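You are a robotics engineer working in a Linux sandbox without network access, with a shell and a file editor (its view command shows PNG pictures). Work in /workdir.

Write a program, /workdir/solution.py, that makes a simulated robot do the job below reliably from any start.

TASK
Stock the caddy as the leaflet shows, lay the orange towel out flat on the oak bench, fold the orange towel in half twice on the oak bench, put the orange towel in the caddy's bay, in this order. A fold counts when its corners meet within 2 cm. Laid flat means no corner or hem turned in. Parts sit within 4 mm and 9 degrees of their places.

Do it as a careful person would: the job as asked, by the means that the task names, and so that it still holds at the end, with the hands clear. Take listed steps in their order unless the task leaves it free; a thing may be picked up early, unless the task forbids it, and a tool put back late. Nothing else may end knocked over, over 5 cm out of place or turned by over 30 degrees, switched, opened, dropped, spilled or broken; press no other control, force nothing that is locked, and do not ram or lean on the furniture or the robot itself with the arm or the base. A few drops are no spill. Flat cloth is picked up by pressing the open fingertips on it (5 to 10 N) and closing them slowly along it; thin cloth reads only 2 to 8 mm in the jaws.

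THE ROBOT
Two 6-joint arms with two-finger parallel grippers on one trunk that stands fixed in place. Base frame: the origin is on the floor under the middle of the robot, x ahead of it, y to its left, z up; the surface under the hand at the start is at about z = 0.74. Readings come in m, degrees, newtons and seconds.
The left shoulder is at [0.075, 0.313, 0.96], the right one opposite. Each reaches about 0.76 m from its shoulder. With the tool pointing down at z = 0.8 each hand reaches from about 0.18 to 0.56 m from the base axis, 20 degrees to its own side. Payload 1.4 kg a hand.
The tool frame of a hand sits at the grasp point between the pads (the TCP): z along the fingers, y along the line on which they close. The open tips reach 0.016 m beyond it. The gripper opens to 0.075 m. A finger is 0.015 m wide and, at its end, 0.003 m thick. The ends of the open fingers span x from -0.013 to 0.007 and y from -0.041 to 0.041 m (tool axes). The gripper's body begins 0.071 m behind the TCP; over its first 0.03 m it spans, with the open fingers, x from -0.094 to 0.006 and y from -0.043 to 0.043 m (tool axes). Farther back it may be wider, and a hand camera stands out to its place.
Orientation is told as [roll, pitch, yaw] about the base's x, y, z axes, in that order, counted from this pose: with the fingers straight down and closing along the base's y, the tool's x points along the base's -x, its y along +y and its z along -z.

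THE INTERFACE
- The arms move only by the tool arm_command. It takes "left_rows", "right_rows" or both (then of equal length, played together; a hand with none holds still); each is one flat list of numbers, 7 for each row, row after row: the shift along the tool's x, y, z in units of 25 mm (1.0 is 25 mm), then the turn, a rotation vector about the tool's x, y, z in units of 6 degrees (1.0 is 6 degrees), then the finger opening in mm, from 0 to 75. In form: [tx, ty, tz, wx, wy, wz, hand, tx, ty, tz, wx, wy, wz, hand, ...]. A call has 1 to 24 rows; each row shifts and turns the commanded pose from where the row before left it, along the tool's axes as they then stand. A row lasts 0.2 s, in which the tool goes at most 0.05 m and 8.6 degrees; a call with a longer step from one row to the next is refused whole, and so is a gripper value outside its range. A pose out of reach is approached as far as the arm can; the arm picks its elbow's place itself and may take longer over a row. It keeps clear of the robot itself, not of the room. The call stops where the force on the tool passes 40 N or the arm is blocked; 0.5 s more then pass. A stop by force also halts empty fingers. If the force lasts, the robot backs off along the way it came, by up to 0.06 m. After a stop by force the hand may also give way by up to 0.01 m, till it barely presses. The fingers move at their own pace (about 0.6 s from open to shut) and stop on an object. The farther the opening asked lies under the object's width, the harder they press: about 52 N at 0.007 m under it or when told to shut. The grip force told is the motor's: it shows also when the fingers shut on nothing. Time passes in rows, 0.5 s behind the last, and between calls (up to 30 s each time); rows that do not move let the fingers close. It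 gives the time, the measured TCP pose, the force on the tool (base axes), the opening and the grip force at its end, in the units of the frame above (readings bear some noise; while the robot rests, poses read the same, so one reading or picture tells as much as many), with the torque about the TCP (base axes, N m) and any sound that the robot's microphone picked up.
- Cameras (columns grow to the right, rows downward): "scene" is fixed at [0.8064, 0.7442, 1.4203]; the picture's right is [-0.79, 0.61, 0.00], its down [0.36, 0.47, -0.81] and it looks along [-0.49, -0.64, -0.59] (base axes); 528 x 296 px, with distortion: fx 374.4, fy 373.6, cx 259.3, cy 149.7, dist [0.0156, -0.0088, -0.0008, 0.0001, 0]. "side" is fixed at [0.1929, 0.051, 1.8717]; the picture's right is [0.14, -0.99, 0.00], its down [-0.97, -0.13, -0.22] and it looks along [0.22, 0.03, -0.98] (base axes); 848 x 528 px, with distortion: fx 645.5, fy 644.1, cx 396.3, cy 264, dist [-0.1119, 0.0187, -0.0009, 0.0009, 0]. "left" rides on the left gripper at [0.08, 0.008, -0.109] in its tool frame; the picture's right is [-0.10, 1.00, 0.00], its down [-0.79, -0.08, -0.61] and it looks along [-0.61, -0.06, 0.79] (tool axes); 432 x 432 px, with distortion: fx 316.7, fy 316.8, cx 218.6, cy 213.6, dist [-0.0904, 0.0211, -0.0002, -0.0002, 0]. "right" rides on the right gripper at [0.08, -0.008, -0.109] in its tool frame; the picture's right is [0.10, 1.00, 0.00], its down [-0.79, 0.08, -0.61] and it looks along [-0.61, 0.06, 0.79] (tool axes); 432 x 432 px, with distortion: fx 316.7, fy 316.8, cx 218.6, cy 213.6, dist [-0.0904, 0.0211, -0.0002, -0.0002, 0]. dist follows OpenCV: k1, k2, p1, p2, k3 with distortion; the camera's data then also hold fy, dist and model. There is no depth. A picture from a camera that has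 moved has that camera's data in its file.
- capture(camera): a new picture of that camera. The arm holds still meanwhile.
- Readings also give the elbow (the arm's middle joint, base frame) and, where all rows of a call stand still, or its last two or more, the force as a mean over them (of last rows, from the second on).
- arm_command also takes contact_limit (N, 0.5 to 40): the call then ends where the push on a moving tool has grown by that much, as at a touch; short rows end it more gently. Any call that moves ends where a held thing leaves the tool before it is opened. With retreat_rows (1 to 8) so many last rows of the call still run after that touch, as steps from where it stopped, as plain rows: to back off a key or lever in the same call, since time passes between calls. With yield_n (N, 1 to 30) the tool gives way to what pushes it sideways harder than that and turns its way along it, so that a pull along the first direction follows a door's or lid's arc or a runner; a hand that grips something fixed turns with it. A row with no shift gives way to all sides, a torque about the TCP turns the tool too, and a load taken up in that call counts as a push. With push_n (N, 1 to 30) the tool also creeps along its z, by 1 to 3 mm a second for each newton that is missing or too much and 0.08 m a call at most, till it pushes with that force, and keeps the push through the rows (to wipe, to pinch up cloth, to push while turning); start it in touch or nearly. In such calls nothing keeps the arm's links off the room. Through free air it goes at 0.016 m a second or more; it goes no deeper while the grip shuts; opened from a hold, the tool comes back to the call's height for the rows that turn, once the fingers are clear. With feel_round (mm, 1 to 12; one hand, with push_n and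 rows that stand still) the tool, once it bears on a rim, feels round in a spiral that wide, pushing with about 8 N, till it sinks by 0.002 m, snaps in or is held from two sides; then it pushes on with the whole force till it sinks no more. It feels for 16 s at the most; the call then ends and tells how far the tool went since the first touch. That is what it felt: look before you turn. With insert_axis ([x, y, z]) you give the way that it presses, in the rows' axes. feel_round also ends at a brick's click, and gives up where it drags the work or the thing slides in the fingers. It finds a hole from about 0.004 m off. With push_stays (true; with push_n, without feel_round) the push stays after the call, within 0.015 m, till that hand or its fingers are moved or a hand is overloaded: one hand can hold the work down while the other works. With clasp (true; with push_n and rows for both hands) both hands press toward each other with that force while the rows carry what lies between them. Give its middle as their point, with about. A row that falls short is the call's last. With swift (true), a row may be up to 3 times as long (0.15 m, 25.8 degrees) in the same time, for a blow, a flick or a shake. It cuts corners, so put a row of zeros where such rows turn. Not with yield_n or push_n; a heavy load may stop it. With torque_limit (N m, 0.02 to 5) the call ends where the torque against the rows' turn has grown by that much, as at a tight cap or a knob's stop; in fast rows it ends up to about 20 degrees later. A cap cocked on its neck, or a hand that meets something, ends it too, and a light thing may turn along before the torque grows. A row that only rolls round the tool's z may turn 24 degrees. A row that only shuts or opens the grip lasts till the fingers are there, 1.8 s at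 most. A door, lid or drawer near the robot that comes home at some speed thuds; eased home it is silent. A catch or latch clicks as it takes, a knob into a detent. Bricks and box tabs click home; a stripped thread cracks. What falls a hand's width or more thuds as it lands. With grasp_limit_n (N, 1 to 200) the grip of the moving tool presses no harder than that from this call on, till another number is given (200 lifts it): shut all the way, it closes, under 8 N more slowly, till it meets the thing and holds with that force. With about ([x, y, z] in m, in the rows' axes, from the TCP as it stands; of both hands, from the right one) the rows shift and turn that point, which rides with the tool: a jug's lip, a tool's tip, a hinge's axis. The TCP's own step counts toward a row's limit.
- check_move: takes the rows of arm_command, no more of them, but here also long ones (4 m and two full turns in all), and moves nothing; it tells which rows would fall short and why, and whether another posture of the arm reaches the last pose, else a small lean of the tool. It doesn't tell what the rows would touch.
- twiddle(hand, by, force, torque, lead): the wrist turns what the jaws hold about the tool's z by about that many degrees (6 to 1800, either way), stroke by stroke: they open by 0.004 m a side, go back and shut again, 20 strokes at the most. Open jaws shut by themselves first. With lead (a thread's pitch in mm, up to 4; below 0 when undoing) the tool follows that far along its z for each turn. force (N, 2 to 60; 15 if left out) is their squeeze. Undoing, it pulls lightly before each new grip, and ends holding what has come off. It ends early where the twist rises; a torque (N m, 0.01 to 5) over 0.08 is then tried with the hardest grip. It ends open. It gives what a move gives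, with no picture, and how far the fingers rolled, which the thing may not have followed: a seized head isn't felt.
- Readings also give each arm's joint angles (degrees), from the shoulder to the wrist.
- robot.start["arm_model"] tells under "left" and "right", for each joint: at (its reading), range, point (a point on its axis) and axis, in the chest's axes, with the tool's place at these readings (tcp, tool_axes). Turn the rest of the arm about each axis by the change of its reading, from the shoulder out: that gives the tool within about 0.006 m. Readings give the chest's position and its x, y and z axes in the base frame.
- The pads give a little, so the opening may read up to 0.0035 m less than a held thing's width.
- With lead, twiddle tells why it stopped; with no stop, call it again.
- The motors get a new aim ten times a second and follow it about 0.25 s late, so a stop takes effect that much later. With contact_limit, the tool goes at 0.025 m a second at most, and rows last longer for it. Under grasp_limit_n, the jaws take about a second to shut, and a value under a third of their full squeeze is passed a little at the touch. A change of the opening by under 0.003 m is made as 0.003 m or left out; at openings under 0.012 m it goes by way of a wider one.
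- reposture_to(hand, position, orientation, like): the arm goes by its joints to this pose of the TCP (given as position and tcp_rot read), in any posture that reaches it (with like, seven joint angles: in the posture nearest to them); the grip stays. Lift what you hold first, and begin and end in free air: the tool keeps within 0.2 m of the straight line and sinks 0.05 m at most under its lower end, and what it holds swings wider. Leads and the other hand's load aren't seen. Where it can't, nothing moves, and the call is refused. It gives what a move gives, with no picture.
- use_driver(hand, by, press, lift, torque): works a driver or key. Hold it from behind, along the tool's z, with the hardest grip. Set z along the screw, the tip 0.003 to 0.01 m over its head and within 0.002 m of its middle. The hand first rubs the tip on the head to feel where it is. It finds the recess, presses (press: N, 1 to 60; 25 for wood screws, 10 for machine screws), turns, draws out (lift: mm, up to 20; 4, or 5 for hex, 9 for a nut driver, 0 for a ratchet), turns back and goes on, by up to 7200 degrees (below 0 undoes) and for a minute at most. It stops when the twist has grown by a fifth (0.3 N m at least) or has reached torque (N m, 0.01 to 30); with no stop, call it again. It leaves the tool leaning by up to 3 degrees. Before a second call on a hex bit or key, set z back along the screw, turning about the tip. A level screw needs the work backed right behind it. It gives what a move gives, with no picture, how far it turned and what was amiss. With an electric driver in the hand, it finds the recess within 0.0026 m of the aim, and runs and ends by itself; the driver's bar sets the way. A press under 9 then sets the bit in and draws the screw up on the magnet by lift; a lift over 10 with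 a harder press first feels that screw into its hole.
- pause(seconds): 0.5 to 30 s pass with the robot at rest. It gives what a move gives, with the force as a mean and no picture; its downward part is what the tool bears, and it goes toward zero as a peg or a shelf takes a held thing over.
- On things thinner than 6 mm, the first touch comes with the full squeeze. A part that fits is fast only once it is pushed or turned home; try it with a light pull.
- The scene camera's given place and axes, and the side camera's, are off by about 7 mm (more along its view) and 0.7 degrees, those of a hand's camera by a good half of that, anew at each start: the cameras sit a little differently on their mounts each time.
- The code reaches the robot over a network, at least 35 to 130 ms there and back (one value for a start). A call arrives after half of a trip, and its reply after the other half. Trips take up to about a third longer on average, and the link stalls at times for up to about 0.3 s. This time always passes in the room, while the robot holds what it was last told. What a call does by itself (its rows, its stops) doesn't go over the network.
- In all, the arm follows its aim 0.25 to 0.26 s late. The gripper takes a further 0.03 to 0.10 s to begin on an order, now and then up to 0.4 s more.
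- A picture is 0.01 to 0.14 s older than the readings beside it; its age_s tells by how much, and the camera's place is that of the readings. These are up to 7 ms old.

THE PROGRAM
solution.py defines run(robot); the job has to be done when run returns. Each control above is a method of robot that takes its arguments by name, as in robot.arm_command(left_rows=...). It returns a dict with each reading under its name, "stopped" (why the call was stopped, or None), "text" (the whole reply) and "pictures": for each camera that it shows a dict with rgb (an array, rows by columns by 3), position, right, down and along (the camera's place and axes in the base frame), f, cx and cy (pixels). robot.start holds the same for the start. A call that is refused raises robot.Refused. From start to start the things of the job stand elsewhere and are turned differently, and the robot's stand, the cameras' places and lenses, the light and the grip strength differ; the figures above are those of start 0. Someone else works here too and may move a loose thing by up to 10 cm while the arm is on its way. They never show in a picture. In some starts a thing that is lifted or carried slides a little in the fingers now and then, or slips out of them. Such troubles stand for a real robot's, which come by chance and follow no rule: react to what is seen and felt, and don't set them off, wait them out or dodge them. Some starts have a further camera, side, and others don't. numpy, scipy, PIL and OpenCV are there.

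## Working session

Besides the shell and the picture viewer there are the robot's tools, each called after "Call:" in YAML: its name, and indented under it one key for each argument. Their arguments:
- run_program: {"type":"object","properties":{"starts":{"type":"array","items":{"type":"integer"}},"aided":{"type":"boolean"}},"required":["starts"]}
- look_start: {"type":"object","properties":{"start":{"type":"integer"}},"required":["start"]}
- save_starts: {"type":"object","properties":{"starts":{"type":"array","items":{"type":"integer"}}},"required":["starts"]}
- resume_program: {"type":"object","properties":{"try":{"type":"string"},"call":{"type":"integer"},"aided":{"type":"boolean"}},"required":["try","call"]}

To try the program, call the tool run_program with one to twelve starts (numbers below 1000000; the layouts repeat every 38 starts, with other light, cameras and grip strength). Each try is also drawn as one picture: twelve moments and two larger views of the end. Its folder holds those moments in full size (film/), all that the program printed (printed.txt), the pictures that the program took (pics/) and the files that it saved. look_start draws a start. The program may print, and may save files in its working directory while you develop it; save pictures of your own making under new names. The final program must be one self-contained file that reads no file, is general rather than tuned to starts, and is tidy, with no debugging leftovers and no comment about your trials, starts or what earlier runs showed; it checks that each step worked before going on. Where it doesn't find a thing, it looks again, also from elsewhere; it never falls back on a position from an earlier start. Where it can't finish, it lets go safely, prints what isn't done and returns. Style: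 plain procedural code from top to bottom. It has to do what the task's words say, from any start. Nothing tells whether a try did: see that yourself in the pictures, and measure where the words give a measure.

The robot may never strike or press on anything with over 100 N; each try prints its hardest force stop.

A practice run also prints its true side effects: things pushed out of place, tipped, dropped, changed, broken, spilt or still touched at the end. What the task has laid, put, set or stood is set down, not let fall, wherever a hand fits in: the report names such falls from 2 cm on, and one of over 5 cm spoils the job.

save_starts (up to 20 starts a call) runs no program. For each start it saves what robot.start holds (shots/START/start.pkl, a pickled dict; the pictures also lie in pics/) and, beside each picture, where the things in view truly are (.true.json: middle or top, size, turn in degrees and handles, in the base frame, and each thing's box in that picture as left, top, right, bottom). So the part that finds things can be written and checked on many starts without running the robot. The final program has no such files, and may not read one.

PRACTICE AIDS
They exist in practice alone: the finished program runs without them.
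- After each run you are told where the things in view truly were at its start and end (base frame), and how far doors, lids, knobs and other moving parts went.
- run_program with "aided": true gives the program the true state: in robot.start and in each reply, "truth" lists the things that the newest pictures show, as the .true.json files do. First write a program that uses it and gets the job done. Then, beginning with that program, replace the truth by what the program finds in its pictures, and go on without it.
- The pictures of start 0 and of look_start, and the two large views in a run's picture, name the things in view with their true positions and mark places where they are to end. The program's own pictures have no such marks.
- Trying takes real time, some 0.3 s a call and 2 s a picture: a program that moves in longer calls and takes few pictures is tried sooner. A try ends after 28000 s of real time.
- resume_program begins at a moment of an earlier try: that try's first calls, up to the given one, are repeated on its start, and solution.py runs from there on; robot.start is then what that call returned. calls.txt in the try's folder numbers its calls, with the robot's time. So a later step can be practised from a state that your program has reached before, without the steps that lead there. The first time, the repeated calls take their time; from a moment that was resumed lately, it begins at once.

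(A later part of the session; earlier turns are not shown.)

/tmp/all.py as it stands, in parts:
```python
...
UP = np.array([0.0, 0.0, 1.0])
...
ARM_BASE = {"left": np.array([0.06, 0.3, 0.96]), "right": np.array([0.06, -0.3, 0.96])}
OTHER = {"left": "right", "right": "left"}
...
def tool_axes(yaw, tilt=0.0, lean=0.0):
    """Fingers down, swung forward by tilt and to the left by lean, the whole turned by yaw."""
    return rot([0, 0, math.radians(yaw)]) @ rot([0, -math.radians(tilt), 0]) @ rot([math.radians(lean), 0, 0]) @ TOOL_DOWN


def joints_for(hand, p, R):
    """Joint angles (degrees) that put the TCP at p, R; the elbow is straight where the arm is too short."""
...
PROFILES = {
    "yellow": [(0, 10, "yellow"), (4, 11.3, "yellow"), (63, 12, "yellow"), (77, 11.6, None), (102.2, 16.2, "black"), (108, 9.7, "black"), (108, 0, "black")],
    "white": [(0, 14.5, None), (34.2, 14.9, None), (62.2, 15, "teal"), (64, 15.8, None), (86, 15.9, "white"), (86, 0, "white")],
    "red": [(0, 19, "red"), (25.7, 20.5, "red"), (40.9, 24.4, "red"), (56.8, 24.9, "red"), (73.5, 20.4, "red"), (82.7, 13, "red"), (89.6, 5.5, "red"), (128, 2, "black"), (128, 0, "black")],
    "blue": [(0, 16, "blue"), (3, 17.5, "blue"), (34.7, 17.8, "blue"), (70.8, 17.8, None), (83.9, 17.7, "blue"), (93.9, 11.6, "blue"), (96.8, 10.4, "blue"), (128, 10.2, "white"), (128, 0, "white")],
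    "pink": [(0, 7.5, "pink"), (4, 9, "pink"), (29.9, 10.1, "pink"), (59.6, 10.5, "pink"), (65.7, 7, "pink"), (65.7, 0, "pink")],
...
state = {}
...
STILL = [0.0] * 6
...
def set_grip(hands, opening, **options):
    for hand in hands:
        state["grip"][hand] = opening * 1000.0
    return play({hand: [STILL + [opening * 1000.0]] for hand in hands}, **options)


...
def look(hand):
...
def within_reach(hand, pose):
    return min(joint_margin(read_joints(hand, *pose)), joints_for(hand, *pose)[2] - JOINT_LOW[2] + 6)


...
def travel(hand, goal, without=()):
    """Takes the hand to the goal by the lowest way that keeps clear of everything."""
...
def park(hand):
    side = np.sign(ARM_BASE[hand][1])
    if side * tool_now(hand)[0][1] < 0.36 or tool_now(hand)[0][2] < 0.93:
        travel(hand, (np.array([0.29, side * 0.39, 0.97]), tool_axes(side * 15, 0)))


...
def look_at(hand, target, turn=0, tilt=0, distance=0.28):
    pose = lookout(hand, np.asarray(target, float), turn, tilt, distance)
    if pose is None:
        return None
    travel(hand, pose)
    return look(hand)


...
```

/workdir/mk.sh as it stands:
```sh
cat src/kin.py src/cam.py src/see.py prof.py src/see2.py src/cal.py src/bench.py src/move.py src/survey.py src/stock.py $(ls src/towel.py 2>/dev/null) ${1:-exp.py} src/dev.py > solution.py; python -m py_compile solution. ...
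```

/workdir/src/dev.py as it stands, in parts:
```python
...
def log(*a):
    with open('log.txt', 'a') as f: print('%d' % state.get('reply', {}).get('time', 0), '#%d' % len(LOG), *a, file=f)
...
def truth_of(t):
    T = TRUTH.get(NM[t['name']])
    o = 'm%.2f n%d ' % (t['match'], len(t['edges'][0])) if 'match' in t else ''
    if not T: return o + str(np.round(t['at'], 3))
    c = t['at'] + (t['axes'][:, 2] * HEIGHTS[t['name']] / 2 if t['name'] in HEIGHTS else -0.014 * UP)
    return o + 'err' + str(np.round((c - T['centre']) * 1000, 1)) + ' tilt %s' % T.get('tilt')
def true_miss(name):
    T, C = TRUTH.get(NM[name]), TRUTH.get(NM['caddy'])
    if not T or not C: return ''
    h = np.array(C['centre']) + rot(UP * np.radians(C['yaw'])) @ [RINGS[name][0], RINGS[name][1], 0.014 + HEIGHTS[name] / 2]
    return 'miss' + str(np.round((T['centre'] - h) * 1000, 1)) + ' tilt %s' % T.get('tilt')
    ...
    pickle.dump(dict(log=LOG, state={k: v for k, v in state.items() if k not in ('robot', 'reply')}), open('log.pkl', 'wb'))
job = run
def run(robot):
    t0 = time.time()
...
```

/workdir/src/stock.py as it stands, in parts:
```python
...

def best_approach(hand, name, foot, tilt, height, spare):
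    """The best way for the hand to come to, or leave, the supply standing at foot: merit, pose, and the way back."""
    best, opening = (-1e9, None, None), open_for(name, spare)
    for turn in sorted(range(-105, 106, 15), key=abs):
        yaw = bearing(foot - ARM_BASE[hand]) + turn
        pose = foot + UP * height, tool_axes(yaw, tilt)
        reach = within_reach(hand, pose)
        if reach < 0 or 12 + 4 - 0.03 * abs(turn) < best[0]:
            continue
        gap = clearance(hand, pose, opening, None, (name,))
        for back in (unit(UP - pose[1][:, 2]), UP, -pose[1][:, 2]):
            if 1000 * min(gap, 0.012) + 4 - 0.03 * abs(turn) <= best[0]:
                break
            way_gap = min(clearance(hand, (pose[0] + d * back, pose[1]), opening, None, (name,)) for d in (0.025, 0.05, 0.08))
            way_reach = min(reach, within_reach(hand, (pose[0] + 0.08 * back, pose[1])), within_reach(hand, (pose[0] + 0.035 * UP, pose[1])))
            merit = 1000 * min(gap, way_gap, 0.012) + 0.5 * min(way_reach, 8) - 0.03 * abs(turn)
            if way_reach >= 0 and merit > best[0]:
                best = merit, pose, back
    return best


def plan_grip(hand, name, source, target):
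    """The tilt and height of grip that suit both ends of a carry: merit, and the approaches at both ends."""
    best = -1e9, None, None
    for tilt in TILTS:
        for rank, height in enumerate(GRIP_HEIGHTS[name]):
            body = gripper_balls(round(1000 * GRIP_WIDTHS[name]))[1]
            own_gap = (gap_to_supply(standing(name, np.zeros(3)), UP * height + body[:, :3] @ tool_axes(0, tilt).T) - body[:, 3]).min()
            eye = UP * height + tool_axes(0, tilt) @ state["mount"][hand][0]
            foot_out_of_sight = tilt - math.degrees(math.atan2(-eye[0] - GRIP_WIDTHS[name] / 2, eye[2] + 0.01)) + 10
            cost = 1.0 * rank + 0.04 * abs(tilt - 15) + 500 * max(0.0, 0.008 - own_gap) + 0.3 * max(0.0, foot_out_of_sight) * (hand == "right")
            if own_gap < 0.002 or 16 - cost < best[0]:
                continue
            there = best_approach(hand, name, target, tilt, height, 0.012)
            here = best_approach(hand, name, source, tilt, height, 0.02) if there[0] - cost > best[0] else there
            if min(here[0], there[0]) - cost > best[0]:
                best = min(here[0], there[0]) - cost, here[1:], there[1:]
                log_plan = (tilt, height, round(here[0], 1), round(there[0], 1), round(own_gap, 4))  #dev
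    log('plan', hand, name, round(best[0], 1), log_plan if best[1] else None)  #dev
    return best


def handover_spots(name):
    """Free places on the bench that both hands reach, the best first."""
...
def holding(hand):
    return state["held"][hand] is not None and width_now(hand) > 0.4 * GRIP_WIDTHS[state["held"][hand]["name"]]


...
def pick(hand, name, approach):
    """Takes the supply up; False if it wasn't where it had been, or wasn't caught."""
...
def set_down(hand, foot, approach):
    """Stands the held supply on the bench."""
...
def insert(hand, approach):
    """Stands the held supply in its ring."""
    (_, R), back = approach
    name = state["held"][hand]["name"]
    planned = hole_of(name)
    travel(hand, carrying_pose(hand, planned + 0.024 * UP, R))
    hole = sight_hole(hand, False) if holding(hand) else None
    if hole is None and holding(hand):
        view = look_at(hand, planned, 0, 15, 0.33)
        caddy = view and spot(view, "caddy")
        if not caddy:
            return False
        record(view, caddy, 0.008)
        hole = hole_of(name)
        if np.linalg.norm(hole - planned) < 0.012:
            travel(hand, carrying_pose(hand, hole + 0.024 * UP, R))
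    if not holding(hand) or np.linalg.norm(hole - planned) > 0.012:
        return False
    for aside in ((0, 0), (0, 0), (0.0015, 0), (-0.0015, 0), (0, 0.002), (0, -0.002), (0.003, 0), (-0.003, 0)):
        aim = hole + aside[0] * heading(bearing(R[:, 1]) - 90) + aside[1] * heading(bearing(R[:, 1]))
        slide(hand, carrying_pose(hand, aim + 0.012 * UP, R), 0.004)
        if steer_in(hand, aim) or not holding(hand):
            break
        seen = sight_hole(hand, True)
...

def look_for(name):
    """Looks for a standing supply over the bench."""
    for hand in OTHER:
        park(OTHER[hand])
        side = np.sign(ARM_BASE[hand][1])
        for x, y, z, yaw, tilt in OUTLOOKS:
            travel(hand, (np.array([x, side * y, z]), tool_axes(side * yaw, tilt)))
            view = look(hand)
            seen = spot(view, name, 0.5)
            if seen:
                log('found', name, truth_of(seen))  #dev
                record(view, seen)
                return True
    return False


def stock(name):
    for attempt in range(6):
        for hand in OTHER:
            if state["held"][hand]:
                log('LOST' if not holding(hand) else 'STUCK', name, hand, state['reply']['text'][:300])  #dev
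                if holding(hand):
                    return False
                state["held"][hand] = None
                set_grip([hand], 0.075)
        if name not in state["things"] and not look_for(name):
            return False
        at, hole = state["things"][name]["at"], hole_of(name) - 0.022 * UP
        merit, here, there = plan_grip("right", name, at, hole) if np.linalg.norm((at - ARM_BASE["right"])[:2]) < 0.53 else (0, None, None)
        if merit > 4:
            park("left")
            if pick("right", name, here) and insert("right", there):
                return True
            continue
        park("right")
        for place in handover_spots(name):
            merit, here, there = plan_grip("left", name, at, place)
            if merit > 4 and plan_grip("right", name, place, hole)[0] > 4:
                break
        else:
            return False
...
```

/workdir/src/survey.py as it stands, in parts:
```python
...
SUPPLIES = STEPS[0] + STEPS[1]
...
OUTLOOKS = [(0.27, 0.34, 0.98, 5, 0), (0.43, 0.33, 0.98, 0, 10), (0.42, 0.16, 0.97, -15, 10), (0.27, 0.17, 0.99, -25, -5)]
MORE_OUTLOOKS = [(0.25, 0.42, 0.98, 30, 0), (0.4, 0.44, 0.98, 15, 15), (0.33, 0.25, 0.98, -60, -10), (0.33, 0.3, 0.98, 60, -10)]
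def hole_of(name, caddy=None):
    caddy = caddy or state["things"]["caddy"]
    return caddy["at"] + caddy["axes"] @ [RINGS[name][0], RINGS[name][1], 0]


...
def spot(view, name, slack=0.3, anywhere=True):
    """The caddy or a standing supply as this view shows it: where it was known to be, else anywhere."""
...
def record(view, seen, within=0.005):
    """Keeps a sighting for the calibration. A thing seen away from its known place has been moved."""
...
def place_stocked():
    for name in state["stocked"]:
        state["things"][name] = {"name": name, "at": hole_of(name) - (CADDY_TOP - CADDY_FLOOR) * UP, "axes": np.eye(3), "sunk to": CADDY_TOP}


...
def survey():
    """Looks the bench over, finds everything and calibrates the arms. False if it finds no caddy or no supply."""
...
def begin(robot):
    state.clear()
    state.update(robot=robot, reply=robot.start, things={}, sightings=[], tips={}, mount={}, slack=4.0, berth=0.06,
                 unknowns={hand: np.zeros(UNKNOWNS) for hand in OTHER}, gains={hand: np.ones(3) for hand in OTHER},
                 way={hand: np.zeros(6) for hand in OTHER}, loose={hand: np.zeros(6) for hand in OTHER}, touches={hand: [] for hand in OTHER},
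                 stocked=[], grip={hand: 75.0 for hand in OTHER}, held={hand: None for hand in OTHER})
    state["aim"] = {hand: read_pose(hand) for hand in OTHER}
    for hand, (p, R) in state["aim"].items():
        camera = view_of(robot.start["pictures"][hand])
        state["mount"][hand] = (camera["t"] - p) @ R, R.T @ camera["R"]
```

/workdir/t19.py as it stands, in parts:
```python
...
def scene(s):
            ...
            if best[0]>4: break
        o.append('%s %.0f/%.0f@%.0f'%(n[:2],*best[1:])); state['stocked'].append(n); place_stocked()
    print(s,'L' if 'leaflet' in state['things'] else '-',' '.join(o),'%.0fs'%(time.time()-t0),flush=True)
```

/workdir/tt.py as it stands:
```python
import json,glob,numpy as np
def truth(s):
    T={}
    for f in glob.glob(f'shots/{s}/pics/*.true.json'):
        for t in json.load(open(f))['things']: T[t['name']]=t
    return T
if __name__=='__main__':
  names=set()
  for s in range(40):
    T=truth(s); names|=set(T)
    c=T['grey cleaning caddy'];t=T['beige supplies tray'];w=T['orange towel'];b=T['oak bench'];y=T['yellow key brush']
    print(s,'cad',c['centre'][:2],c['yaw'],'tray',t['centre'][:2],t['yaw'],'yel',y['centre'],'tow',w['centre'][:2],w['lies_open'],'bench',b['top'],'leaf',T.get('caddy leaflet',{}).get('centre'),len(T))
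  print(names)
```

```bash
cd /workdir && cat t19.py | cut -c1-220 && python - <<'E'
import re
s=open('src/stock.py').read()
# reach may be strained a little as a last resort
s=s.replace('''        reach = within_reach(hand, pose)
        if reach < 0 or 12''','''        reach = within_reach(hand, pose) + strain
        if reach < 0 or 12''')
s=s.replace("def best_approach(hand, name, foot, tilt, height, spare):","def best_approach(hand, name, foot, tilt, height, spare, strain=0):")
s=s.replace("way_reach = min(reach, within_reach(hand, (pose[0] + 0.08 * back, pose[1])), within_reach(hand, (pose[0] + 0.035 * UP, pose[1])))",
            "way_reach = min(reach, *(within_reach(hand, (pose[0] + way, pose[1])) + strain for way in (0.08 * back, 0.035 * UP)))")
s=s.replace("def plan_grip(hand, name, source, target):","def plan_grip(hand, name, source, target, strain=0):")
s=s.replace("there = best_approach(hand, name, target, tilt, height, 0.012)","there = best_approach(hand, name, target, tilt, height, 0.012, strain)")
s=s.replace("here = best_approach(hand, name, source, tilt, height, 0.02) if","here = best_approach(hand, name, source, tilt, height, 0.02, strain) if")
i=s.index('def look_for(name):')
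s=s[:i]+'''def look_for(name):
    """Looks for the caddy or a standing supply over the bench."""
    for outlooks in (OUTLOOKS, MORE_OUTLOOKS):
        for hand in OTHER:
            park(OTHER[hand])
            side = np.sign(ARM_BASE[hand][1])
            for x, y, z, yaw, tilt in outlooks:
                travel(hand, (np.array([x, side * y, z]), tool_axes(side * yaw, tilt)))
                view = look(hand)
                seen = spot(view, name, 0.5)
                if seen:
                    log('found', name, truth_of(seen))  #dev
                    record(view, seen)
                    return True
    return False


def approach_holding(hand, foot):
    """The best way to bring the supply to foot, gripped as it is."""
    held = state["held"][hand]
    tilt = math.degrees(math.asin(np.clip(-held["axes"][0, 2], -1, 1)))
    return max((best_approach(hand, held["name"], foot, tilt, -held["at"] @ held["axes"][:, 2], 0.012, strain) for strain in (0, 3)), key=lambda way: way[0])


def put_aside(hand):
    """Stands the held supply on a free place of the bench."""
    name = state["held"][hand]["name"]
    ways = [(approach_holding(hand, place), place) for place in handover_spots(name)]
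    (merit, *approach), place = max(ways, key=lambda way: way[0][0], default=((-1e9,), None))
    return merit > 0 and set_down(hand, place, approach)


def plan_handover(name, at, hole):
    """A place on the bench to which the left hand can bring the supply and from which the right can stock it."""
    best = 0, None, None, None
    for strain in (0, 3, 6):
        for place in handover_spots(name):
            merit, here, there = plan_grip("left", name, at, place, strain)
            if merit - strain / 2 > best[0]:
                merit = min(merit, 2 + plan_grip("right", name, place, hole, strain)[0]) - strain / 2
                best = max(best, (merit, place, here, there), key=lambda plan: plan[0])
            if best[0] > 4:
                return best[1:]
    return best[1:]


def stock(name):
    """Brings one supply into its ring, by way of the bench where the right hand doesn't reach it well."""
    for attempt in range(8):
        if name not in state["things"] and not look_for(name):
            return False
        at, hole = state["things"][name]["at"], hole_of(name) - 0.022 * UP
        merit, here, there = plan_grip("right", name, at, hole) if np.linalg.norm((at - ARM_BASE["right"])[:2]) < 0.53 else (-1e9, None, None)
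        if merit < 4 and name in state["handed over"] or at[1] < -0.15 and merit < 4:
            merit, here, there = max((plan_grip("right", name, at, hole, strain) for strain in (0, 4)), key=lambda plan: plan[0])
            merit += 4
        if merit > 4:
            park("left")
            if pick("right", name, here):
                for _ in range(3):
                    if insert("right", there):
                        return True
                    if not holding("right"):
                        break
                    merit, *there = approach_holding("right", hole_of(name) - 0.022 * UP)
                    if merit < 2:
                        break
        else:
            park("right")
            place, here, there = plan_handover(name, at, hole)
            if place is None:
                return False
            if pick("left", name, here) and set_down("left", place, there):
                state["handed over"].append(name)
        for hand in OTHER:
            if holding(hand):
                log('ASIDE', name, hand)  #dev
                put_aside(hand)
            if holding(hand):
                return False
            if state["held"][hand]:
                log('LOST', name, hand, state['reply']['text'][:300])  #dev
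                state["held"][hand] = None
                set_grip([hand], 0.075)
    return False
'''
s=s.replace('''        caddy = view and spot(view, "caddy")
        if not caddy:
            return False
        record(view, caddy, 0.008)
        hole = hole_of(name)
''','''        caddy = view and spot(view, "caddy")
        if caddy:
            record(view, caddy, 0.008)
        elif not look_for("caddy"):
            return False
        hole = hole_of(name)
''')
s=s.replace('''    place_stocked()
    look(hand)  #dev
    log('left in', name, true_miss(name))  #dev
    return True
''','''    place_stocked()
    return is_stocked(hand, name)


def is_stocked(hand, name):
    """Checks that the supply stands in its ring."""
    for turn in (None, 0, 50):
        view = look(hand) if turn is None else look_at(hand, hole_of(name) + 0.02 * UP, turn, 10, 0.27)
        seen = view and spot(view, name, 0.3, False)
        log('left in', name, true_miss(name), seen and (round(seen['match'], 2), round(seen['whole'], 2), np.round((seen["at"] - hole_of(name)) * 1000, 1)))  #dev
        if seen and np.linalg.norm((seen["at"] - hole_of(name))[:2]) < 0.006:
            return True
    state["stocked"].remove(name)
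    del state["things"][name]
    return False
''')
open('src/stock.py','w').write(s)
s=open('src/survey.py').read()
s=s.replace('''    state["aim"] = {hand''','''    state["handed over"] = []
    state["aim"] = {hand''')
open('src/survey.py','w').write(s)
s=open('src/dev.py').read()
s=s.replace('''job = run
''','''def mark(name):
    state['reply'] = state['robot'].arm_command(left_rows=STILL + [state['grip']['left']])
    log('MARK', name, state['reply']['time'])
    pickle.dump({k: v for k, v in state.items() if k not in ('robot',)} | dict(reply={k: v for k, v in state['reply'].items() if k != 'pictures'}), open(name + '.pkl', 'wb'))
job = run
''')
open('src/dev.py','w').write(s)
E
cat > exp.py <<'E'


def run(robot):
    begin(robot)
    log('survey', survey(), {n: truth_of(t) for n, t in state['things'].items() if n in PROFILES or n == 'caddy'}, state.get('front'))
    for name in SUPPLIES:
        state['busy'] = name
        log('STOCK', name, stock(name))
        if state['held']['left'] or state['held']['right']: break
    park('right'); park('left')
    mark('stocked')
E
sh mk.sh; grep -n "pictures\b" src/*.py | head -5; head -c 600 runs/012_start1/calls.txt
```

```text
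exec(open('lib2.py').read())
import tt,sys,os,time
def scene(s):
    D=load('012_start1'); T=tt.truth(s); th={}
    state['unknowns']={h:np.zeros(19) for h in OTHER}; state['stocked']=[]
    for n in SUPPLIES: th[n]=standing(n,np.array(T[NM[n]]['centre'])-UP*HEIGHTS[n]/2)
    c=T[NM['caddy']]; th['caddy']=dict(name='caddy',at=np.array([*c['centre'][:2],CADDY_TOP]),axes=rot(UP*np.radians(c['yaw'])))
    c=T[NM['tray']]; th['tray']=dict(name='tray',at=np.array([*c['centre'][:2],BENCH_Z]),axes=rot(UP*np.radians(c['yaw'])))
    c=T[NM['towel']]; th['towel']=dict(name='towel',at=np.array([c['centre'][0]+.011,c['centre'][1]-.008,BENCH_Z]),axes=rot(UP*.238),half=np.array([.108,.113]),top=.795)
    if os.path.exists(f'runs/012_start{s}') and s!=10: th['leaflet']=L(f'012_start{s}')['state']['things']['leaflet']
    elif 'caddy leaflet' in T:
        c=T['caddy leaflet']; A=rot(UP*np.radians(c['yaw']+90)); th['leaflet']=dict(name='leaflet',at=np.array([*c['centre'][:2],BENCH_Z])-0.0965*A[:,0],axes=A)
    state['things']=th; state['front']=T['oak bench']['top'][0]-0.39
if __name__=='__main__':
  for s in map(int,sys.argv[1:]):
    scene(s); o=[]; t0=time.time()
    for n in SUPPLIES:
        at,hole=state['things'][n]['at'],hole_of(n)-0.022*UP; best=(-99,0,0,0)
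        for place in handover_spots(n)[:3]:
            a=plan_grip('left',n,at,place); b=plan_grip('right',n,place,hole)
            if min(a[0],b[0])>best[0]: best=(min(a[0],b[0]),a[0],b[0],math.degrees(math.asin(-b[1][0][1][2,0])))
            if best[0]>4: break
        o.append('%s %.0f/%.0f@%.0f'%(n[:2],*best[1:])); state['stocked'].append(n); place_stocked()
    print(s,'L' if 'leaflet' in state['things'] else '-',' '.join(o),'%.0fs'%(time.time()-t0),flush=True)
src/dev.py:36:    pickle.dump({k: v for k, v in state.items() if k not in ('robot',)} | dict(reply={k: v for k, v in state['reply'].items() if k != 'pictures'}), open(name + '.pkl', 'wb'))
src/devmore.py:47:        if c in S.robot.start['pictures'] or c=='scene': snap(c,tag)
src/devmotion.py:35:    LOG.append(dict(cam=cam, tag=tag, pic=r['pictures'][cam], truth=r.get('truth'), read={k: v for k, v in S.last.items() if k not in ('pictures', 'truth')}, cmd=dict(S.cmd)))
src/devmotion.py:36:    return r['pictures'][cam]
src/move.py:132:    view = hand_view(hand, picture["pictures"][hand], width_now(hand))
1 2.6 s arm_command
2 2.6 s capture
3 2.7 s capture
4 4.5 s arm_command
5 4.5 s capture
6 4.6 s capture
7 6.4 s arm_command
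8 6.5 s capture
9 6.5 s capture
10 8.1 s arm_command
11 8.2 s capture
12 8.2 s capture
13 14.7 s arm_command
14 18.1 s arm_command
15 18.1 s capture
16 21.3 s arm_command
17 21.4 s capture
18 24.6 s arm_command
19 24.6 s capture
20 28.2 s arm_command
21 31.4 s arm_command
22 31.4 s capture
23 34.4 s arm_command
24 34.5 s capture
25 37.5 s arm_command
26 37.5 s capture
27 40.5 s arm_command
28 40.6 s capture
29 43.2 s arm_command
30 56.2 s arm_command
31 56.3 s capture
32 
```

```bash
cd /workdir && python - <<'E'
s=open('src/stock.py').read()
a=s.index('        merit, here, there = plan_grip("right", name, at, hole) if np')
b=s.index('            park("left")\n            if pick("right"')
s=s[:a]+'''        must, merit = handed_over or at[1] < -0.2, -1e9
        for strain in (0, 4) if must else (0,) * int(np.linalg.norm((at - ARM_BASE["right"])[:2]) < 0.53):
            if merit < 4:
                merit, here, there = plan_grip("right", name, at, hole, strain)
        if merit > (0 if must else 4):
'''+s[b:]
s=s.replace('''            if pick("left", name, here) and set_down("left", place, there):
                state["handed over"].append(name)
''','''            handed_over = pick("left", name, here) and set_down("left", place, there)
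''')
s=s.replace('''    for attempt in range(8):
        if name not in''','''    handed_over = False
    for _ in range(8):
        if name not in''')
open('src/stock.py','w').write(s)
s=open('src/survey.py').read()
s=s.replace('''    state["handed over"] = []
''','')
open('src/survey.py','w').write(s)
E
cat > t20.py <<'E'
exec(open('t19.py').read().split("if __name__")[0])
for s in map(int,sys.argv[1:]):
    scene(s); o=[]; t0=time.time()
    for n in SUPPLIES:
        at,hole=state['things'][n]['at'],hole_of(n)-0.022*UP
        place,here,there=plan_handover(n,at,hole)
        o.append('%s %s'%(n[:2],None if place is None else '%.0f'%joints_for('left',*here[0])[2])); state['stocked'].append(n); place_stocked()
    print(s,' '.join(o),'%.0fs'%(time.time()-t0),flush=True)
E
OMP_NUM_THREADS=1 python t20.py 4 10 35 21; sh mk.sh
```

```text
4 ye 32 wh 91 re 124 bl 62 pi 135 pu 129 gr 111 11s
10 ye 38 wh 71 re 122 bl 58 pi 133 pu 127 gr 108 9s
35 ye 59 wh 95 re 138 bl 86 pi 149 pu 143 gr 136 6s
21 ye 66 wh 113 re 140 bl 80 pi 142 pu 137 gr 134 8s
```

Call:
run_program:
  starts: [0,2,3,4,8,9,10,12,16,21,35,36]
  aided: true

```text
start 0: the program ran to its end; ended at 614 s after 419 calls; force stops 0; side effects: none; picture: runs/013_start0/film.png
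truly, at the start (base frame, m): grey cleaning caddy middle [0.407, -0.29, 0.754], turned -10.0 degrees; blue screen spray middle [0.515, 0.417, 0.808], turned -93.0 degrees; red air blower middle [0.44, 0.419, 0.808], turned -93.0 degrees; white swab tube middle [0.446, 0.347, 0.787], turned -93.0 degrees; yellow key brush middle [0.605, 0.29, 0.794], turned 172.0 degrees; green gel tub middle [0.345, 0.425, 0.772], turned -93.0 degrees; purple lube bottle middle [0.318, 0.354, 0.786], turned -93.0 degrees; pink keycap puller middle [0.381, 0.351, 0.798], turned -93.0 degrees; orange towel middle [0.464, 0.112, 0.758], its own corners [[0.428, 0.151, 0.743], [0.353, 0.051, 0.75], [0.599, 0.05, 0.743], [0.55, 0.24, 0.744]], 38% lying open; oak bench top [0.607, 0.03, 0.74], turned -90.0 degrees; caddy's bay top [0.396, -0.347, 0.746], turned -10.0 degrees; beige supplies tray middle [0.418, 0.387, 0.746], turned -93.0 degrees
truly, at the end (base frame, m): grey cleaning caddy middle [0.407, -0.29, 0.754], turned -10.0 degrees; blue screen spray middle [0.346, -0.145, 0.81], turned 134.0 degrees; red air blower middle [0.408, -0.155, 0.81], turned -146.0 degrees; white swab tube middle [0.468, -0.167, 0.789], turned 147.0 degrees; yellow key brush middle [0.523, -0.177, 0.8], turned 88.0 degrees; green gel tub middle [0.358, -0.204, 0.774], turned 55.0 degrees; purple lube bottle middle [0.432, -0.216, 0.788], turned -179.0 degrees; pink keycap puller middle [0.489, -0.228, 0.8], turned 171.0 degrees; orange towel middle [0.464, 0.112, 0.758], its own corners [[0.428, 0.151, 0.743], [0.353, 0.051, 0.75], [0.599, 0.05, 0.743], [0.55, 0.24, 0.744]], 38% lying open; oak bench top [0.607, 0.03, 0.74], turned -90.0 degrees; caddy's bay top [0.396, -0.347, 0.746], turned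 -10.0 degrees; beige supplies tray middle [0.418, 0.387, 0.746], turned -93.0 degrees; light tiles lead middle [0.442, -0.637, 1.012]; light tiles plug middle [0.5, -0.623, 1.0], turned -180.0 degrees

start 2: the program ran to its end; ended at 624 s after 440 calls; force stops 0; side effects: none; picture: runs/013_start2/film.png
truly, at the start (base frame, m): grey cleaning caddy middle [0.507, -0.415, 0.754], turned -79.0 degrees; blue screen spray middle [0.488, 0.375, 0.808], turned -86.0 degrees; red air blower middle [0.413, 0.368, 0.808], turned -86.0 degrees; white swab tube middle [0.428, 0.297, 0.787], turned -86.0 degrees; yellow key brush middle [0.512, 0.277, 0.798], turned 142.0 degrees; green gel tub middle [0.318, 0.361, 0.772], turned -86.0 degrees; purple lube bottle middle [0.301, 0.287, 0.786], turned -86.0 degrees; pink keycap puller middle [0.363, 0.292, 0.798], turned -86.0 degrees; orange towel middle [0.391, 0.036, 0.758], its own corners [[0.355, 0.076, 0.743], [0.303, -0.049, 0.748], [0.511, -0.017, 0.743], [0.448, 0.17, 0.744]], 39% lying open; oak bench top [0.607, -0.02, 0.74], turned -90.0 degrees; caddy's bay top [0.45, -0.426, 0.746], turned -79.0 degrees; beige supplies tray middle [0.396, 0.332, 0.746], turned -86.0 degrees
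truly, at the end (base frame, m): grey cleaning caddy middle [0.507, -0.415, 0.754], turned -79.0 degrees; blue screen spray middle [0.622, -0.304, 0.81], turned 134.0 degrees; red air blower middle [0.634, -0.366, 0.81], turned 149.0 degrees; white swab tube middle [0.645, -0.428, 0.789], turned 135.0 degrees; yellow key brush middle [0.656, -0.481, 0.8], turned 44.0 degrees; green gel tub middle [0.572, -0.339, 0.774], turned -180.0 degrees; purple lube bottle middle [0.585, -0.411, 0.788], turned -180.0 degrees; pink keycap puller middle [0.596, -0.468, 0.8], turned 175.0 degrees; orange towel middle [0.391, 0.036, 0.758], its own corners [[0.355, 0.076, 0.743], [0.303, -0.049, 0.748], [0.511, -0.017, 0.743], [0.448, 0.17, 0.744]], 39% lying open; oak bench top [0.607, -0.02, 0.74], turned -90.0 degrees; caddy's bay top [0.45, -0.426, 0.746], turned -79.0 degrees; beige supplies tray middle [0.396, 0.332, 0.746], turned -86.0 degrees; light tiles lead middle [0.442, -0.687, 1.012]; light tiles plug middle [0.5, -0.673, 1.0], turned -180.0 degrees

start 3: the program ran to its end; ended at 597 s after 424 calls; force stops 0; side effects: none; picture: runs/013_start3/film.png
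truly, at the start (base frame, m): grey cleaning caddy middle [0.332, -0.326, 0.754], turned -171.0 degrees; blue screen spray middle [0.415, 0.324, 0.808], turned -86.0 degrees; red air blower middle [0.34, 0.317, 0.808], turned -86.0 degrees; white swab tube middle [0.355, 0.246, 0.787], turned -86.0 degrees; yellow key brush middle [0.51, 0.3, 0.794], turned 16.0 degrees; green gel tub middle [0.245, 0.309, 0.772], turned -86.0 degrees; purple lube bottle middle [0.228, 0.236, 0.786], turned -86.0 degrees; pink keycap puller middle [0.29, 0.241, 0.798], turned -86.0 degrees; orange towel middle [0.414, 0.062, 0.758], its own corners [[0.378, 0.101, 0.743], [0.303, 0.001, 0.75], [0.549, 0.0, 0.743], [0.5, 0.19, 0.744]], 38% lying open; oak bench top [0.557, -0.02, 0.74], turned -90.0 degrees; caddy's bay top [0.323, -0.268, 0.746], turned -171.0 degrees; beige supplies tray middle [0.323, 0.281, 0.746], turned -86.0 degrees; caddy leaflet middle [0.704, -0.046, 0.873], turned -83.0 degrees
truly, at the end (base frame, m): grey cleaning caddy middle [0.332, -0.326, 0.754], turned -171.0 degrees; blue screen spray middle [0.442, -0.443, 0.81], turned 135.0 degrees; red air blower middle [0.38, -0.452, 0.81], turned 114.0 degrees; white swab tube middle [0.319, -0.462, 0.789], turned 152.0 degrees; yellow key brush middle [0.264, -0.472, 0.8], turned -123.0 degrees; green gel tub middle [0.408, -0.39, 0.774], turned -97.0 degrees; purple lube bottle middle [0.334, -0.402, 0.788], turned 145.0 degrees; pink keycap puller middle [0.279, -0.412, 0.8], turned -138.0 degrees; orange towel middle [0.414, 0.062, 0.758], its own corners [[0.378, 0.101, 0.743], [0.303, 0.001, 0.75], [0.549, 0.0, 0.743], [0.5, 0.19, 0.744]], 38% lying open; oak bench top [0.557, -0.02, 0.74], turned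 -90.0 degrees; caddy's bay top [0.323, -0.268, 0.746], turned -171.0 degrees; beige supplies tray middle [0.323, 0.281, 0.746], turned -86.0 degrees; light tiles lead middle [0.392, -0.687, 1.012]; light tiles plug middle [0.45, -0.673, 1.0], turned -180.0 degrees

start 4: the program ran to its end; ended at 578 s after 404 calls; force stops 0; side effects: none; picture: runs/013_start4/film.png
truly, at the start (base frame, m): grey cleaning caddy middle [0.535, -0.339, 0.754], turned -27.0 degrees; blue screen spray middle [0.577, 0.373, 0.808], turned -88.0 degrees; red air blower middle [0.502, 0.369, 0.808], turned -88.0 degrees; white swab tube middle [0.515, 0.297, 0.787], turned -88.0 degrees; yellow key brush middle [0.763, 0.344, 0.794], turned -41.0 degrees; green gel tub middle [0.407, 0.365, 0.772], turned -88.0 degrees; purple lube bottle middle [0.387, 0.292, 0.786], turned -88.0 degrees; pink keycap puller middle [0.45, 0.295, 0.798], turned -88.0 degrees; orange towel middle [0.505, 0.096, 0.757], its own corners [[0.467, 0.139, 0.743], [0.412, 0.014, 0.747], [0.612, 0.052, 0.743], [0.584, 0.235, 0.745]], 42% lying open; oak bench top [0.707, 0.03, 0.74], turned -90.0 degrees; caddy's bay top [0.508, -0.391, 0.746], turned -27.0 degrees; beige supplies tray middle [0.483, 0.334, 0.746], turned -88.0 degrees
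truly, at the end (base frame, m): grey cleaning caddy middle [0.535, -0.339, 0.754], turned -27.0 degrees; blue screen spray middle [0.516, -0.18, 0.81], turned 140.0 degrees; red air blower middle [0.573, -0.209, 0.81], turned -154.0 degrees; white swab tube middle [0.629, -0.237, 0.789], turned -174.0 degrees; yellow key brush middle [0.763, 0.344, 0.794], turned -41.0 degrees; green gel tub middle [0.513, -0.242, 0.774], turned -141.0 degrees; purple lube bottle middle [0.579, -0.274, 0.788], turned -162.0 degrees; pink keycap puller middle [0.629, -0.302, 0.8], turned -179.0 degrees; orange towel middle [0.505, 0.096, 0.757], its own corners [[0.467, 0.139, 0.743], [0.412, 0.014, 0.747], [0.612, 0.052, 0.743], [0.584, 0.235, 0.745]], 42% lying open; oak bench top [0.707, 0.03, 0.74], turned -90.0 degrees; caddy's bay top [0.508, -0.391, 0.746], turned -27.0 degrees; beige supplies tray middle [0.483, 0.334, 0.746], turned -88.0 degrees; light tiles lead middle [0.542, -0.637, 1.012]; light tiles plug middle [0.6, -0.623, 1.0], turned -180.0 degrees

start 8: the program ran to its end; ended at 608 s after 409 calls; force stops 0; side effects: none; picture: runs/013_start8/film.png
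truly, at the start (base frame, m): grey cleaning caddy middle [0.414, -0.446, 0.754], turned -95.0 degrees; blue screen spray middle [0.488, 0.322, 0.808], turned -93.0 degrees; red air blower middle [0.413, 0.324, 0.808], turned -93.0 degrees; white swab tube middle [0.419, 0.252, 0.787], turned -93.0 degrees; yellow key brush middle [0.492, 0.251, 0.798], turned -108.0 degrees; green gel tub middle [0.318, 0.329, 0.772], turned -93.0 degrees; purple lube bottle middle [0.291, 0.258, 0.786], turned -93.0 degrees; pink keycap puller middle [0.354, 0.255, 0.798], turned -93.0 degrees; orange towel middle [0.341, 0.014, 0.757], its own corners [[0.293, 0.04, 0.743], [0.279, -0.092, 0.753], [0.469, -0.011, 0.743], [0.359, 0.17, 0.744]], 41% lying open; oak bench top [0.557, -0.07, 0.74], turned -90.0 degrees; caddy's bay top [0.356, -0.441, 0.746], turned -95.0 degrees; beige supplies tray middle [0.391, 0.291, 0.746], turned -93.0 degrees; caddy leaflet middle [0.741, -0.097, 0.873], turned -102.0 degrees
truly, at the end (base frame, m): grey cleaning caddy middle [0.414, -0.446, 0.754], turned -95.0 degrees; blue screen spray middle [0.554, -0.37, 0.81], turned -126.0 degrees; red air blower middle [0.549, -0.433, 0.81], turned -135.0 degrees; white swab tube middle [0.543, -0.496, 0.789], turned 125.0 degrees; yellow key brush middle [0.538, -0.55, 0.8], turned 103.0 degrees; green gel tub middle [0.497, -0.389, 0.774], turned -166.0 degrees; purple lube bottle middle [0.49, -0.463, 0.788], turned -144.0 degrees; pink keycap puller middle [0.485, -0.522, 0.8], turned 164.0 degrees; orange towel middle [0.341, 0.014, 0.757], its own corners [[0.293, 0.04, 0.743], [0.279, -0.092, 0.753], [0.469, -0.011, 0.743], [0.359, 0.17, 0.744]], 41% lying open; oak bench top [0.557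, -0.07, 0.74], turned -90.0 degrees; caddy's bay top [0.356, -0.441, 0.746], turned -95.0 degrees; beige supplies tray middle [0.391, 0.291, 0.746], turned -93.0 degrees; light tiles lead middle [0.392, -0.737, 1.012]; light tiles plug middle [0.45, -0.723, 1.0], turned -180.0 degrees

start 9: the program ran to its end; ended at 697 s after 514 calls; force stops 0; side effects: none; picture: runs/013_start9/film.png
truly, at the start (base frame, m): grey cleaning caddy middle [0.554, -0.425, 0.754], turned -1.0 degrees; blue screen spray middle [0.599, 0.278, 0.808], turned -89.0 degrees; red air blower middle [0.524, 0.275, 0.808], turned -89.0 degrees; white swab tube middle [0.535, 0.203, 0.787], turned -89.0 degrees; yellow key brush middle [0.699, 0.154, 0.794], turned 41.0 degrees; green gel tub middle [0.429, 0.272, 0.772], turned -89.0 degrees; purple lube bottle middle [0.407, 0.2, 0.786], turned -89.0 degrees; pink keycap puller middle [0.47, 0.201, 0.798], turned -89.0 degrees; orange towel middle [0.514, -0.069, 0.757], its own corners [[0.481, -0.027, 0.743], [0.419, -0.149, 0.748], [0.634, -0.136, 0.743], [0.588, 0.075, 0.744]], 41% lying open; oak bench top [0.707, -0.12, 0.74], turned -90.0 degrees; caddy's bay top [0.553, -0.483, 0.746], turned -1.0 degrees; beige supplies tray middle [0.505, 0.24, 0.746], turned -89.0 degrees
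truly, at the end (base frame, m): grey cleaning caddy middle [0.554, -0.425, 0.754], turned -1.0 degrees; blue screen spray middle [0.469, -0.291, 0.81], turned -179.0 degrees; red air blower middle [0.561, -0.291, 0.814], turned -142.0 degrees; white swab tube middle [0.596, -0.293, 0.79], turned -171.0 degrees; yellow key brush middle [0.649, -0.294, 0.8], turned -56.0 degrees; green gel tub middle [0.492, -0.347, 0.774], turned 175.0 degrees; purple lube bottle middle [0.566, -0.348, 0.788], turned -174.0 degrees; pink keycap puller middle [0.624, -0.348, 0.8], turned -146.0 degrees; orange towel middle [0.514, -0.069, 0.757], its own corners [[0.481, -0.027, 0.743], [0.419, -0.149, 0.748], [0.634, -0.136, 0.743], [0.588, 0.075, 0.744]], 41% lying open; oak bench top [0.707, -0.12, 0.74], turned -90.0 degrees; caddy's bay top [0.553, -0.483, 0.746], turned -1.0 degrees; beige supplies tray middle [0.505, 0.24, 0.746], turned -89.0 degrees

start 10: the program ran to its end; ended at 601 s after 404 calls; force stops 0; side effects: none; picture: runs/013_start10/film.png
truly, at the start (base frame, m): grey cleaning caddy middle [0.499, -0.39, 0.754], turned 2.0 degrees; blue screen spray middle [0.589, 0.33, 0.808], turned -92.0 degrees; red air blower middle [0.514, 0.331, 0.808], turned -92.0 degrees; white swab tube middle [0.521, 0.259, 0.787], turned -92.0 degrees; yellow key brush middle [0.665, 0.284, 0.794], turned 0.0 degrees; green gel tub middle [0.419, 0.335, 0.772], turned -92.0 degrees; purple lube bottle middle [0.393, 0.264, 0.786], turned -92.0 degrees; pink keycap puller middle [0.456, 0.262, 0.798], turned -92.0 degrees; orange towel middle [0.564, 0.062, 0.758], its own corners [[0.528, 0.101, 0.743], [0.453, 0.001, 0.75], [0.699, 0.0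, 0.743], [0.65, 0.19, 0.744]], 38% lying open; oak bench top [0.707, -0.02, 0.74], turned -90.0 degrees; caddy's bay top [0.501, -0.448, 0.746], turned 2.0 degrees; beige supplies tray middle [0.493, 0.298, 0.746], turned -92.0 degrees
truly, at the end (base frame, m): grey cleaning caddy middle [0.499, -0.39, 0.754], turned 2.0 degrees; blue screen spray middle [0.408, -0.26, 0.81], turned 180.0 degrees; red air blower middle [0.468, -0.26, 0.81], turned -158.0 degrees; white swab tube middle [0.533, -0.256, 0.789], turned -173.0 degrees; yellow key brush middle [0.588, -0.254, 0.8], turned -127.0 degrees; green gel tub middle [0.434, -0.315, 0.774], turned 93.0 degrees; purple lube bottle middle [0.507, -0.312, 0.788], turned 166.0 degrees; pink keycap puller middle [0.566, -0.311, 0.8], turned -147.0 degrees; orange towel middle [0.564, 0.062, 0.758], its own corners [[0.528, 0.101, 0.743], [0.453, 0.001, 0.75], [0.699, 0.0, 0.743], [0.65, 0.19, 0.744]], 38% lying open; oak bench top [0.707, -0.02, 0.74], turned -90.0 degrees; caddy's bay top [0.501, -0.448, 0.746], turned 2.0 degrees; beige supplies tray middle [0.493, 0.298, 0.746], turned -92.0 degrees; light tiles lead middle [0.542, -0.687, 1.012]; light tiles plug middle [0.6, -0.673, 1.0], turned -180.0 degrees

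start 12: the program ran to its end; ended at 647 s after 432 calls; force stops 0; side effects: none; picture: runs/013_start12/film.png
truly, at the start (base frame, m): grey cleaning caddy middle [0.472, -0.315, 0.754], turned -90.0 degrees; blue screen spray middle [0.529, 0.396, 0.808], turned -103.0 degrees; red air blower middle [0.456, 0.411, 0.808], turned -103.0 degrees; white swab tube middle [0.449, 0.339, 0.787], turned -103.0 degrees; yellow key brush middle [0.64, 0.346, 0.794], turned 19.0 degrees; green gel tub middle [0.363, 0.432, 0.772], turned -103.0 degrees; purple lube bottle middle [0.325, 0.367, 0.786], turned -103.0 degrees; pink keycap puller middle [0.386, 0.353, 0.798], turned -103.0 degrees; orange towel middle [0.451, 0.13, 0.756], its own corners [[0.409, 0.166, 0.743], [0.388, 0.025, 0.747], [0.578, 0.088, 0.743], [0.524, 0.277, 0.76]], 44% lying open; oak bench top [0.658, 0.03, 0.74], turned -90.0 degrees; caddy's bay top [0.413, -0.316, 0.746], turned -90.0 degrees; beige supplies tray middle [0.429, 0.382, 0.746], turned -103.0 degrees
truly, at the end (base frame, m): grey cleaning caddy middle [0.472, -0.315, 0.754], turned -90.0 degrees; blue screen spray middle [0.605, -0.227, 0.81], turned -163.0 degrees; red air blower middle [0.604, -0.29, 0.81], turned 94.0 degrees; white swab tube middle [0.605, -0.353, 0.789], turned 99.0 degrees; yellow key brush middle [0.605, -0.407, 0.8], turned -97.0 degrees; green gel tub middle [0.549, -0.251, 0.774], turned 123.0 degrees; purple lube bottle middle [0.549, -0.325, 0.788], turned 126.0 degrees; pink keycap puller middle [0.549, -0.384, 0.8], turned 124.0 degrees; orange towel middle [0.451, 0.13, 0.756], its own corners [[0.409, 0.166, 0.743], [0.388, 0.025, 0.747], [0.578, 0.088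, 0.743], [0.524, 0.277, 0.76]], 44% lying open; oak bench top [0.658, 0.03, 0.74], turned -90.0 degrees; caddy's bay top [0.413, -0.316, 0.746], turned -90.0 degrees; beige supplies tray middle [0.429, 0.382, 0.746], turned -103.0 degrees; light tiles lead middle [0.492, -0.637, 1.012]; light tiles plug middle [0.55, -0.623, 1.0], turned -180.0 degrees

start 16: the program ran to its end; ended at 1021 s after 825 calls; force stops 0; side effects: none; picture: runs/013_start16/film.png
truly, at the start (base frame, m): grey cleaning caddy middle [0.461, -0.405, 0.754], turned -104.0 degrees; blue screen spray middle [0.474, 0.333, 0.808], turned -98.0 degrees; red air blower middle [0.399, 0.341, 0.808], turned -98.0 degrees; white swab tube middle [0.399, 0.269, 0.787], turned -98.0 degrees; yellow key brush middle [0.565, 0.28, 0.794], turned -75.0 degrees; green gel tub middle [0.305, 0.355, 0.772], turned -98.0 degrees; purple lube bottle middle [0.272, 0.287, 0.786], turned -98.0 degrees; pink keycap puller middle [0.335, 0.278, 0.798], turned -98.0 degrees; orange towel middle [0.398, 0.02, 0.758], its own corners [[0.376, 0.066, 0.743], [0.29, -0.033, 0.751], [0.491, -0.07, 0.743], [0.505, 0.116, 0.744]], 37% lying open; oak bench top [0.607, -0.02, 0.74], turned -90.0 degrees; caddy's bay top [0.405, -0.39, 0.746], turned -104.0 degrees; beige supplies tray middle [0.375, 0.311, 0.746], turned -98.0 degrees
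truly, at the end (base frame, m): grey cleaning caddy middle [0.462, -0.405, 0.754], turned -104.0 degrees; blue screen spray middle [0.612, -0.351, 0.81], turned -141.0 degrees; red air blower middle [0.598, -0.414, 0.81], turned -157.0 degrees; white swab tube middle [0.58, -0.474, 0.789], turned 61.0 degrees; yellow key brush middle [0.568, -0.527, 0.8], turned 165.0 degrees; green gel tub middle [0.553, -0.361, 0.774], turned 83.0 degrees; purple lube bottle middle [0.534, -0.434, 0.788], turned 107.0 degrees; pink keycap puller middle [0.52, -0.49, 0.8], turned 131.0 degrees; orange towel middle [0.398, 0.02, 0.758], its own corners [[0.376, 0.066, 0.743], [0.29, -0.033, 0.751], [0.491, -0.07, 0.743], [0.505, 0.116, 0.744]], 37% lying open; oak bench top [0.607, -0.02, 0.74], turned -90.0 degrees; caddy's bay top [0.405, -0.39, 0.746], turned -104.0 degrees; beige supplies tray middle [0.375, 0.311, 0.746], turned -98.0 degrees; light tiles lead middle [0.442, -0.687, 1.012]; light tiles plug middle [0.5, -0.673, 1.0], turned -180.0 degrees

start 21: the program ran to its end; ended at 591 s after 413 calls; force stops 0; side effects: none; picture: runs/013_start21/film.png
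truly, at the start (base frame, m): grey cleaning caddy middle [0.419, -0.318, 0.754], turned -82.0 degrees; blue screen spray middle [0.496, 0.326, 0.808], turned -86.0 degrees; red air blower middle [0.421, 0.319, 0.808], turned -86.0 degrees; white swab tube middle [0.436, 0.248, 0.787], turned -86.0 degrees; yellow key brush middle [0.61, 0.301, 0.794], turned -139.0 degrees; green gel tub middle [0.326, 0.313, 0.772], turned -86.0 degrees; purple lube bottle middle [0.308, 0.24, 0.786], turned -86.0 degrees; pink keycap puller middle [0.371, 0.244, 0.798], turned -86.0 degrees; orange towel middle [0.413, 0.029, 0.758], its own corners [[0.384, 0.075, 0.743], [0.314, -0.044, 0.748], [0.527, -0.031, 0.743], [0.485, 0.165, 0.744]], 40% lying open; oak bench top [0.607, -0.02, 0.74], turned -90.0 degrees; caddy's bay top [0.361, -0.326, 0.746], turned -82.0 degrees; beige supplies tray middle [0.403, 0.284, 0.746], turned -86.0 degrees
truly, at the end (base frame, m): grey cleaning caddy middle [0.419, -0.318, 0.754], turned -82.0 degrees; blue screen spray middle [0.538, -0.211, 0.81], turned -126.0 degrees; red air blower middle [0.547, -0.273, 0.81], turned -27.0 degrees; white swab tube middle [0.556, -0.335, 0.789], turned -113.0 degrees; yellow key brush middle [0.564, -0.391, 0.8], turned 107.0 degrees; green gel tub middle [0.486, -0.243, 0.774], turned -174.0 degrees; purple lube bottle middle [0.497, -0.316, 0.788], turned -121.0 degrees; pink keycap puller middle [0.505, -0.375, 0.8], turned -176.0 degrees; orange towel middle [0.413, 0.029, 0.758], its own corners [[0.384, 0.075, 0.743], [0.314, -0.044, 0.748], [0.527, -0.031, 0.743], [0.485, 0.165, 0.744]], 40% lying open; oak bench top [0.607, -0.02, 0.74], turned -90.0 degrees; caddy's bay top [0.361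, -0.326, 0.746], turned -82.0 degrees; beige supplies tray middle [0.403, 0.284, 0.746], turned -86.0 degrees; light tiles lead middle [0.442, -0.687, 1.012]; light tiles plug middle [0.5, -0.673, 1.0], turned -180.0 degrees

start 35: the program ran to its end; ended at 688 s after 496 calls; force stops 0; side effects: none; picture: runs/013_start35/film.png
truly, at the start (base frame, m): grey cleaning caddy middle [0.455, -0.198, 0.754], turned -4.0 degrees; blue screen spray middle [0.522, 0.362, 0.808], turned -89.0 degrees; red air blower middle [0.448, 0.359, 0.808], turned -89.0 degrees; white swab tube middle [0.458, 0.287, 0.787], turned -89.0 degrees; yellow key brush middle [0.632, 0.306, 0.794], turned -163.0 degrees; green gel tub middle [0.353, 0.358, 0.772], turned -89.0 degrees; purple lube bottle middle [0.33, 0.286, 0.786], turned -89.0 degrees; pink keycap puller middle [0.393, 0.287, 0.798], turned -89.0 degrees; orange towel middle [0.483, 0.093, 0.758], its own corners [[0.45, 0.14, 0.743], [0.387, 0.013, 0.748], [0.599, 0.037, 0.743], [0.561, 0.221, 0.745]], 40% lying open; oak bench top [0.658, 0.03, 0.74], turned -90.0 degrees; caddy's bay top [0.45, -0.256, 0.746], turned -4.0 degrees; beige supplies tray middle [0.428, 0.325, 0.746], turned -89.0 degrees
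truly, at the end (base frame, m): grey cleaning caddy middle [0.455, -0.198, 0.754], turned -4.0 degrees; blue screen spray middle [0.378, -0.059, 0.81], turned 155.0 degrees; red air blower middle [0.441, -0.065, 0.81], turned -133.0 degrees; white swab tube middle [0.502, -0.067, 0.789], turned 169.0 degrees; yellow key brush middle [0.558, -0.073, 0.8], turned 119.0 degrees; green gel tub middle [0.397, -0.116, 0.774], turned 81.0 degrees; purple lube bottle middle [0.472, -0.123, 0.788], turned -151.0 degrees; pink keycap puller middle [0.53, -0.127, 0.8], turned -168.0 degrees; orange towel middle [0.483, 0.093, 0.758], its own corners [[0.45, 0.14, 0.743], [0.387, 0.013, 0.748], [0.599, 0.037, 0.743], [0.561, 0.221, 0.745]], 40% lying open; oak bench top [0.658, 0.03, 0.74], turned -90.0 degrees; caddy's bay top [0.45, -0.256, 0.746], turned -4.0 degrees; beige supplies tray middle [0.428, 0.325, 0.746], turned -89.0 degrees; light tiles lead middle [0.492, -0.637, 1.012]; light tiles plug middle [0.55, -0.623, 1.0], turned -180.0 degrees

start 36: the program ran to its end; ended at 1004 s after 687 calls; force stops 0; side effects: none; picture: runs/013_start36/film.png
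truly, at the start (base frame, m): grey cleaning caddy middle [0.455, -0.452, 0.754], turned -87.0 degrees; blue screen spray middle [0.495, 0.318, 0.808], turned -80.0 degrees; red air blower middle [0.421, 0.303, 0.808], turned -80.0 degrees; white swab tube middle [0.444, 0.234, 0.787], turned -80.0 degrees; yellow key brush middle [0.507, 0.247, 0.798], turned -80.0 degrees; green gel tub middle [0.328, 0.287, 0.772], turned -80.0 degrees; purple lube bottle middle [0.318, 0.212, 0.786], turned -80.0 degrees; pink keycap puller middle [0.38, 0.223, 0.798], turned -80.0 degrees; orange towel middle [0.394, 0.018, 0.759], its own corners [[0.365, 0.064, 0.743], [0.302, -0.059, 0.748], [0.509, -0.044, 0.743], [0.455, 0.153, 0.743]], 39% lying open; oak bench top [0.607, -0.07, 0.74], turned -90.0 degrees; caddy's bay top [0.397, -0.455, 0.746], turned -87.0 degrees; beige supplies tray middle [0.408, 0.266, 0.746], turned -80.0 degrees
truly, at the end (base frame, m): grey cleaning caddy middle [0.455, -0.452, 0.754], turned -87.0 degrees; blue screen spray middle [0.584, -0.358, 0.81], turned -147.0 degrees; red air blower middle [0.586, -0.419, 0.81], turned 107.0 degrees; white swab tube middle [0.59, -0.484, 0.789], turned 106.0 degrees; yellow key brush middle [0.593, -0.538, 0.8], turned 174.0 degrees; green gel tub middle [0.347, -0.2, 0.765], turned -127.0 degrees; purple lube bottle middle [0.288, -0.12, 0.754], turned -121.0 degrees; pink keycap puller middle [0.536, -0.517, 0.8], turned 179.0 degrees; orange towel middle [0.394, 0.018, 0.759], its own corners [[0.365, 0.064, 0.743], [0.302, -0.059, 0.748], [0.509, -0.044, 0.743], [0.455, 0.153, 0.743]], 39% lying open; oak bench top [0.607, -0.07, 0.74], turned -90.0 degrees; caddy's bay top [0.397, -0.455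, 0.746], turned -87.0 degrees; beige supplies tray middle [0.408, 0.266, 0.746], turned -80.0 degrees; light tiles lead middle [0.442, -0.737, 1.012]; light tiles plug middle [0.5, -0.723, 1.0], turned -180.0 degrees
```

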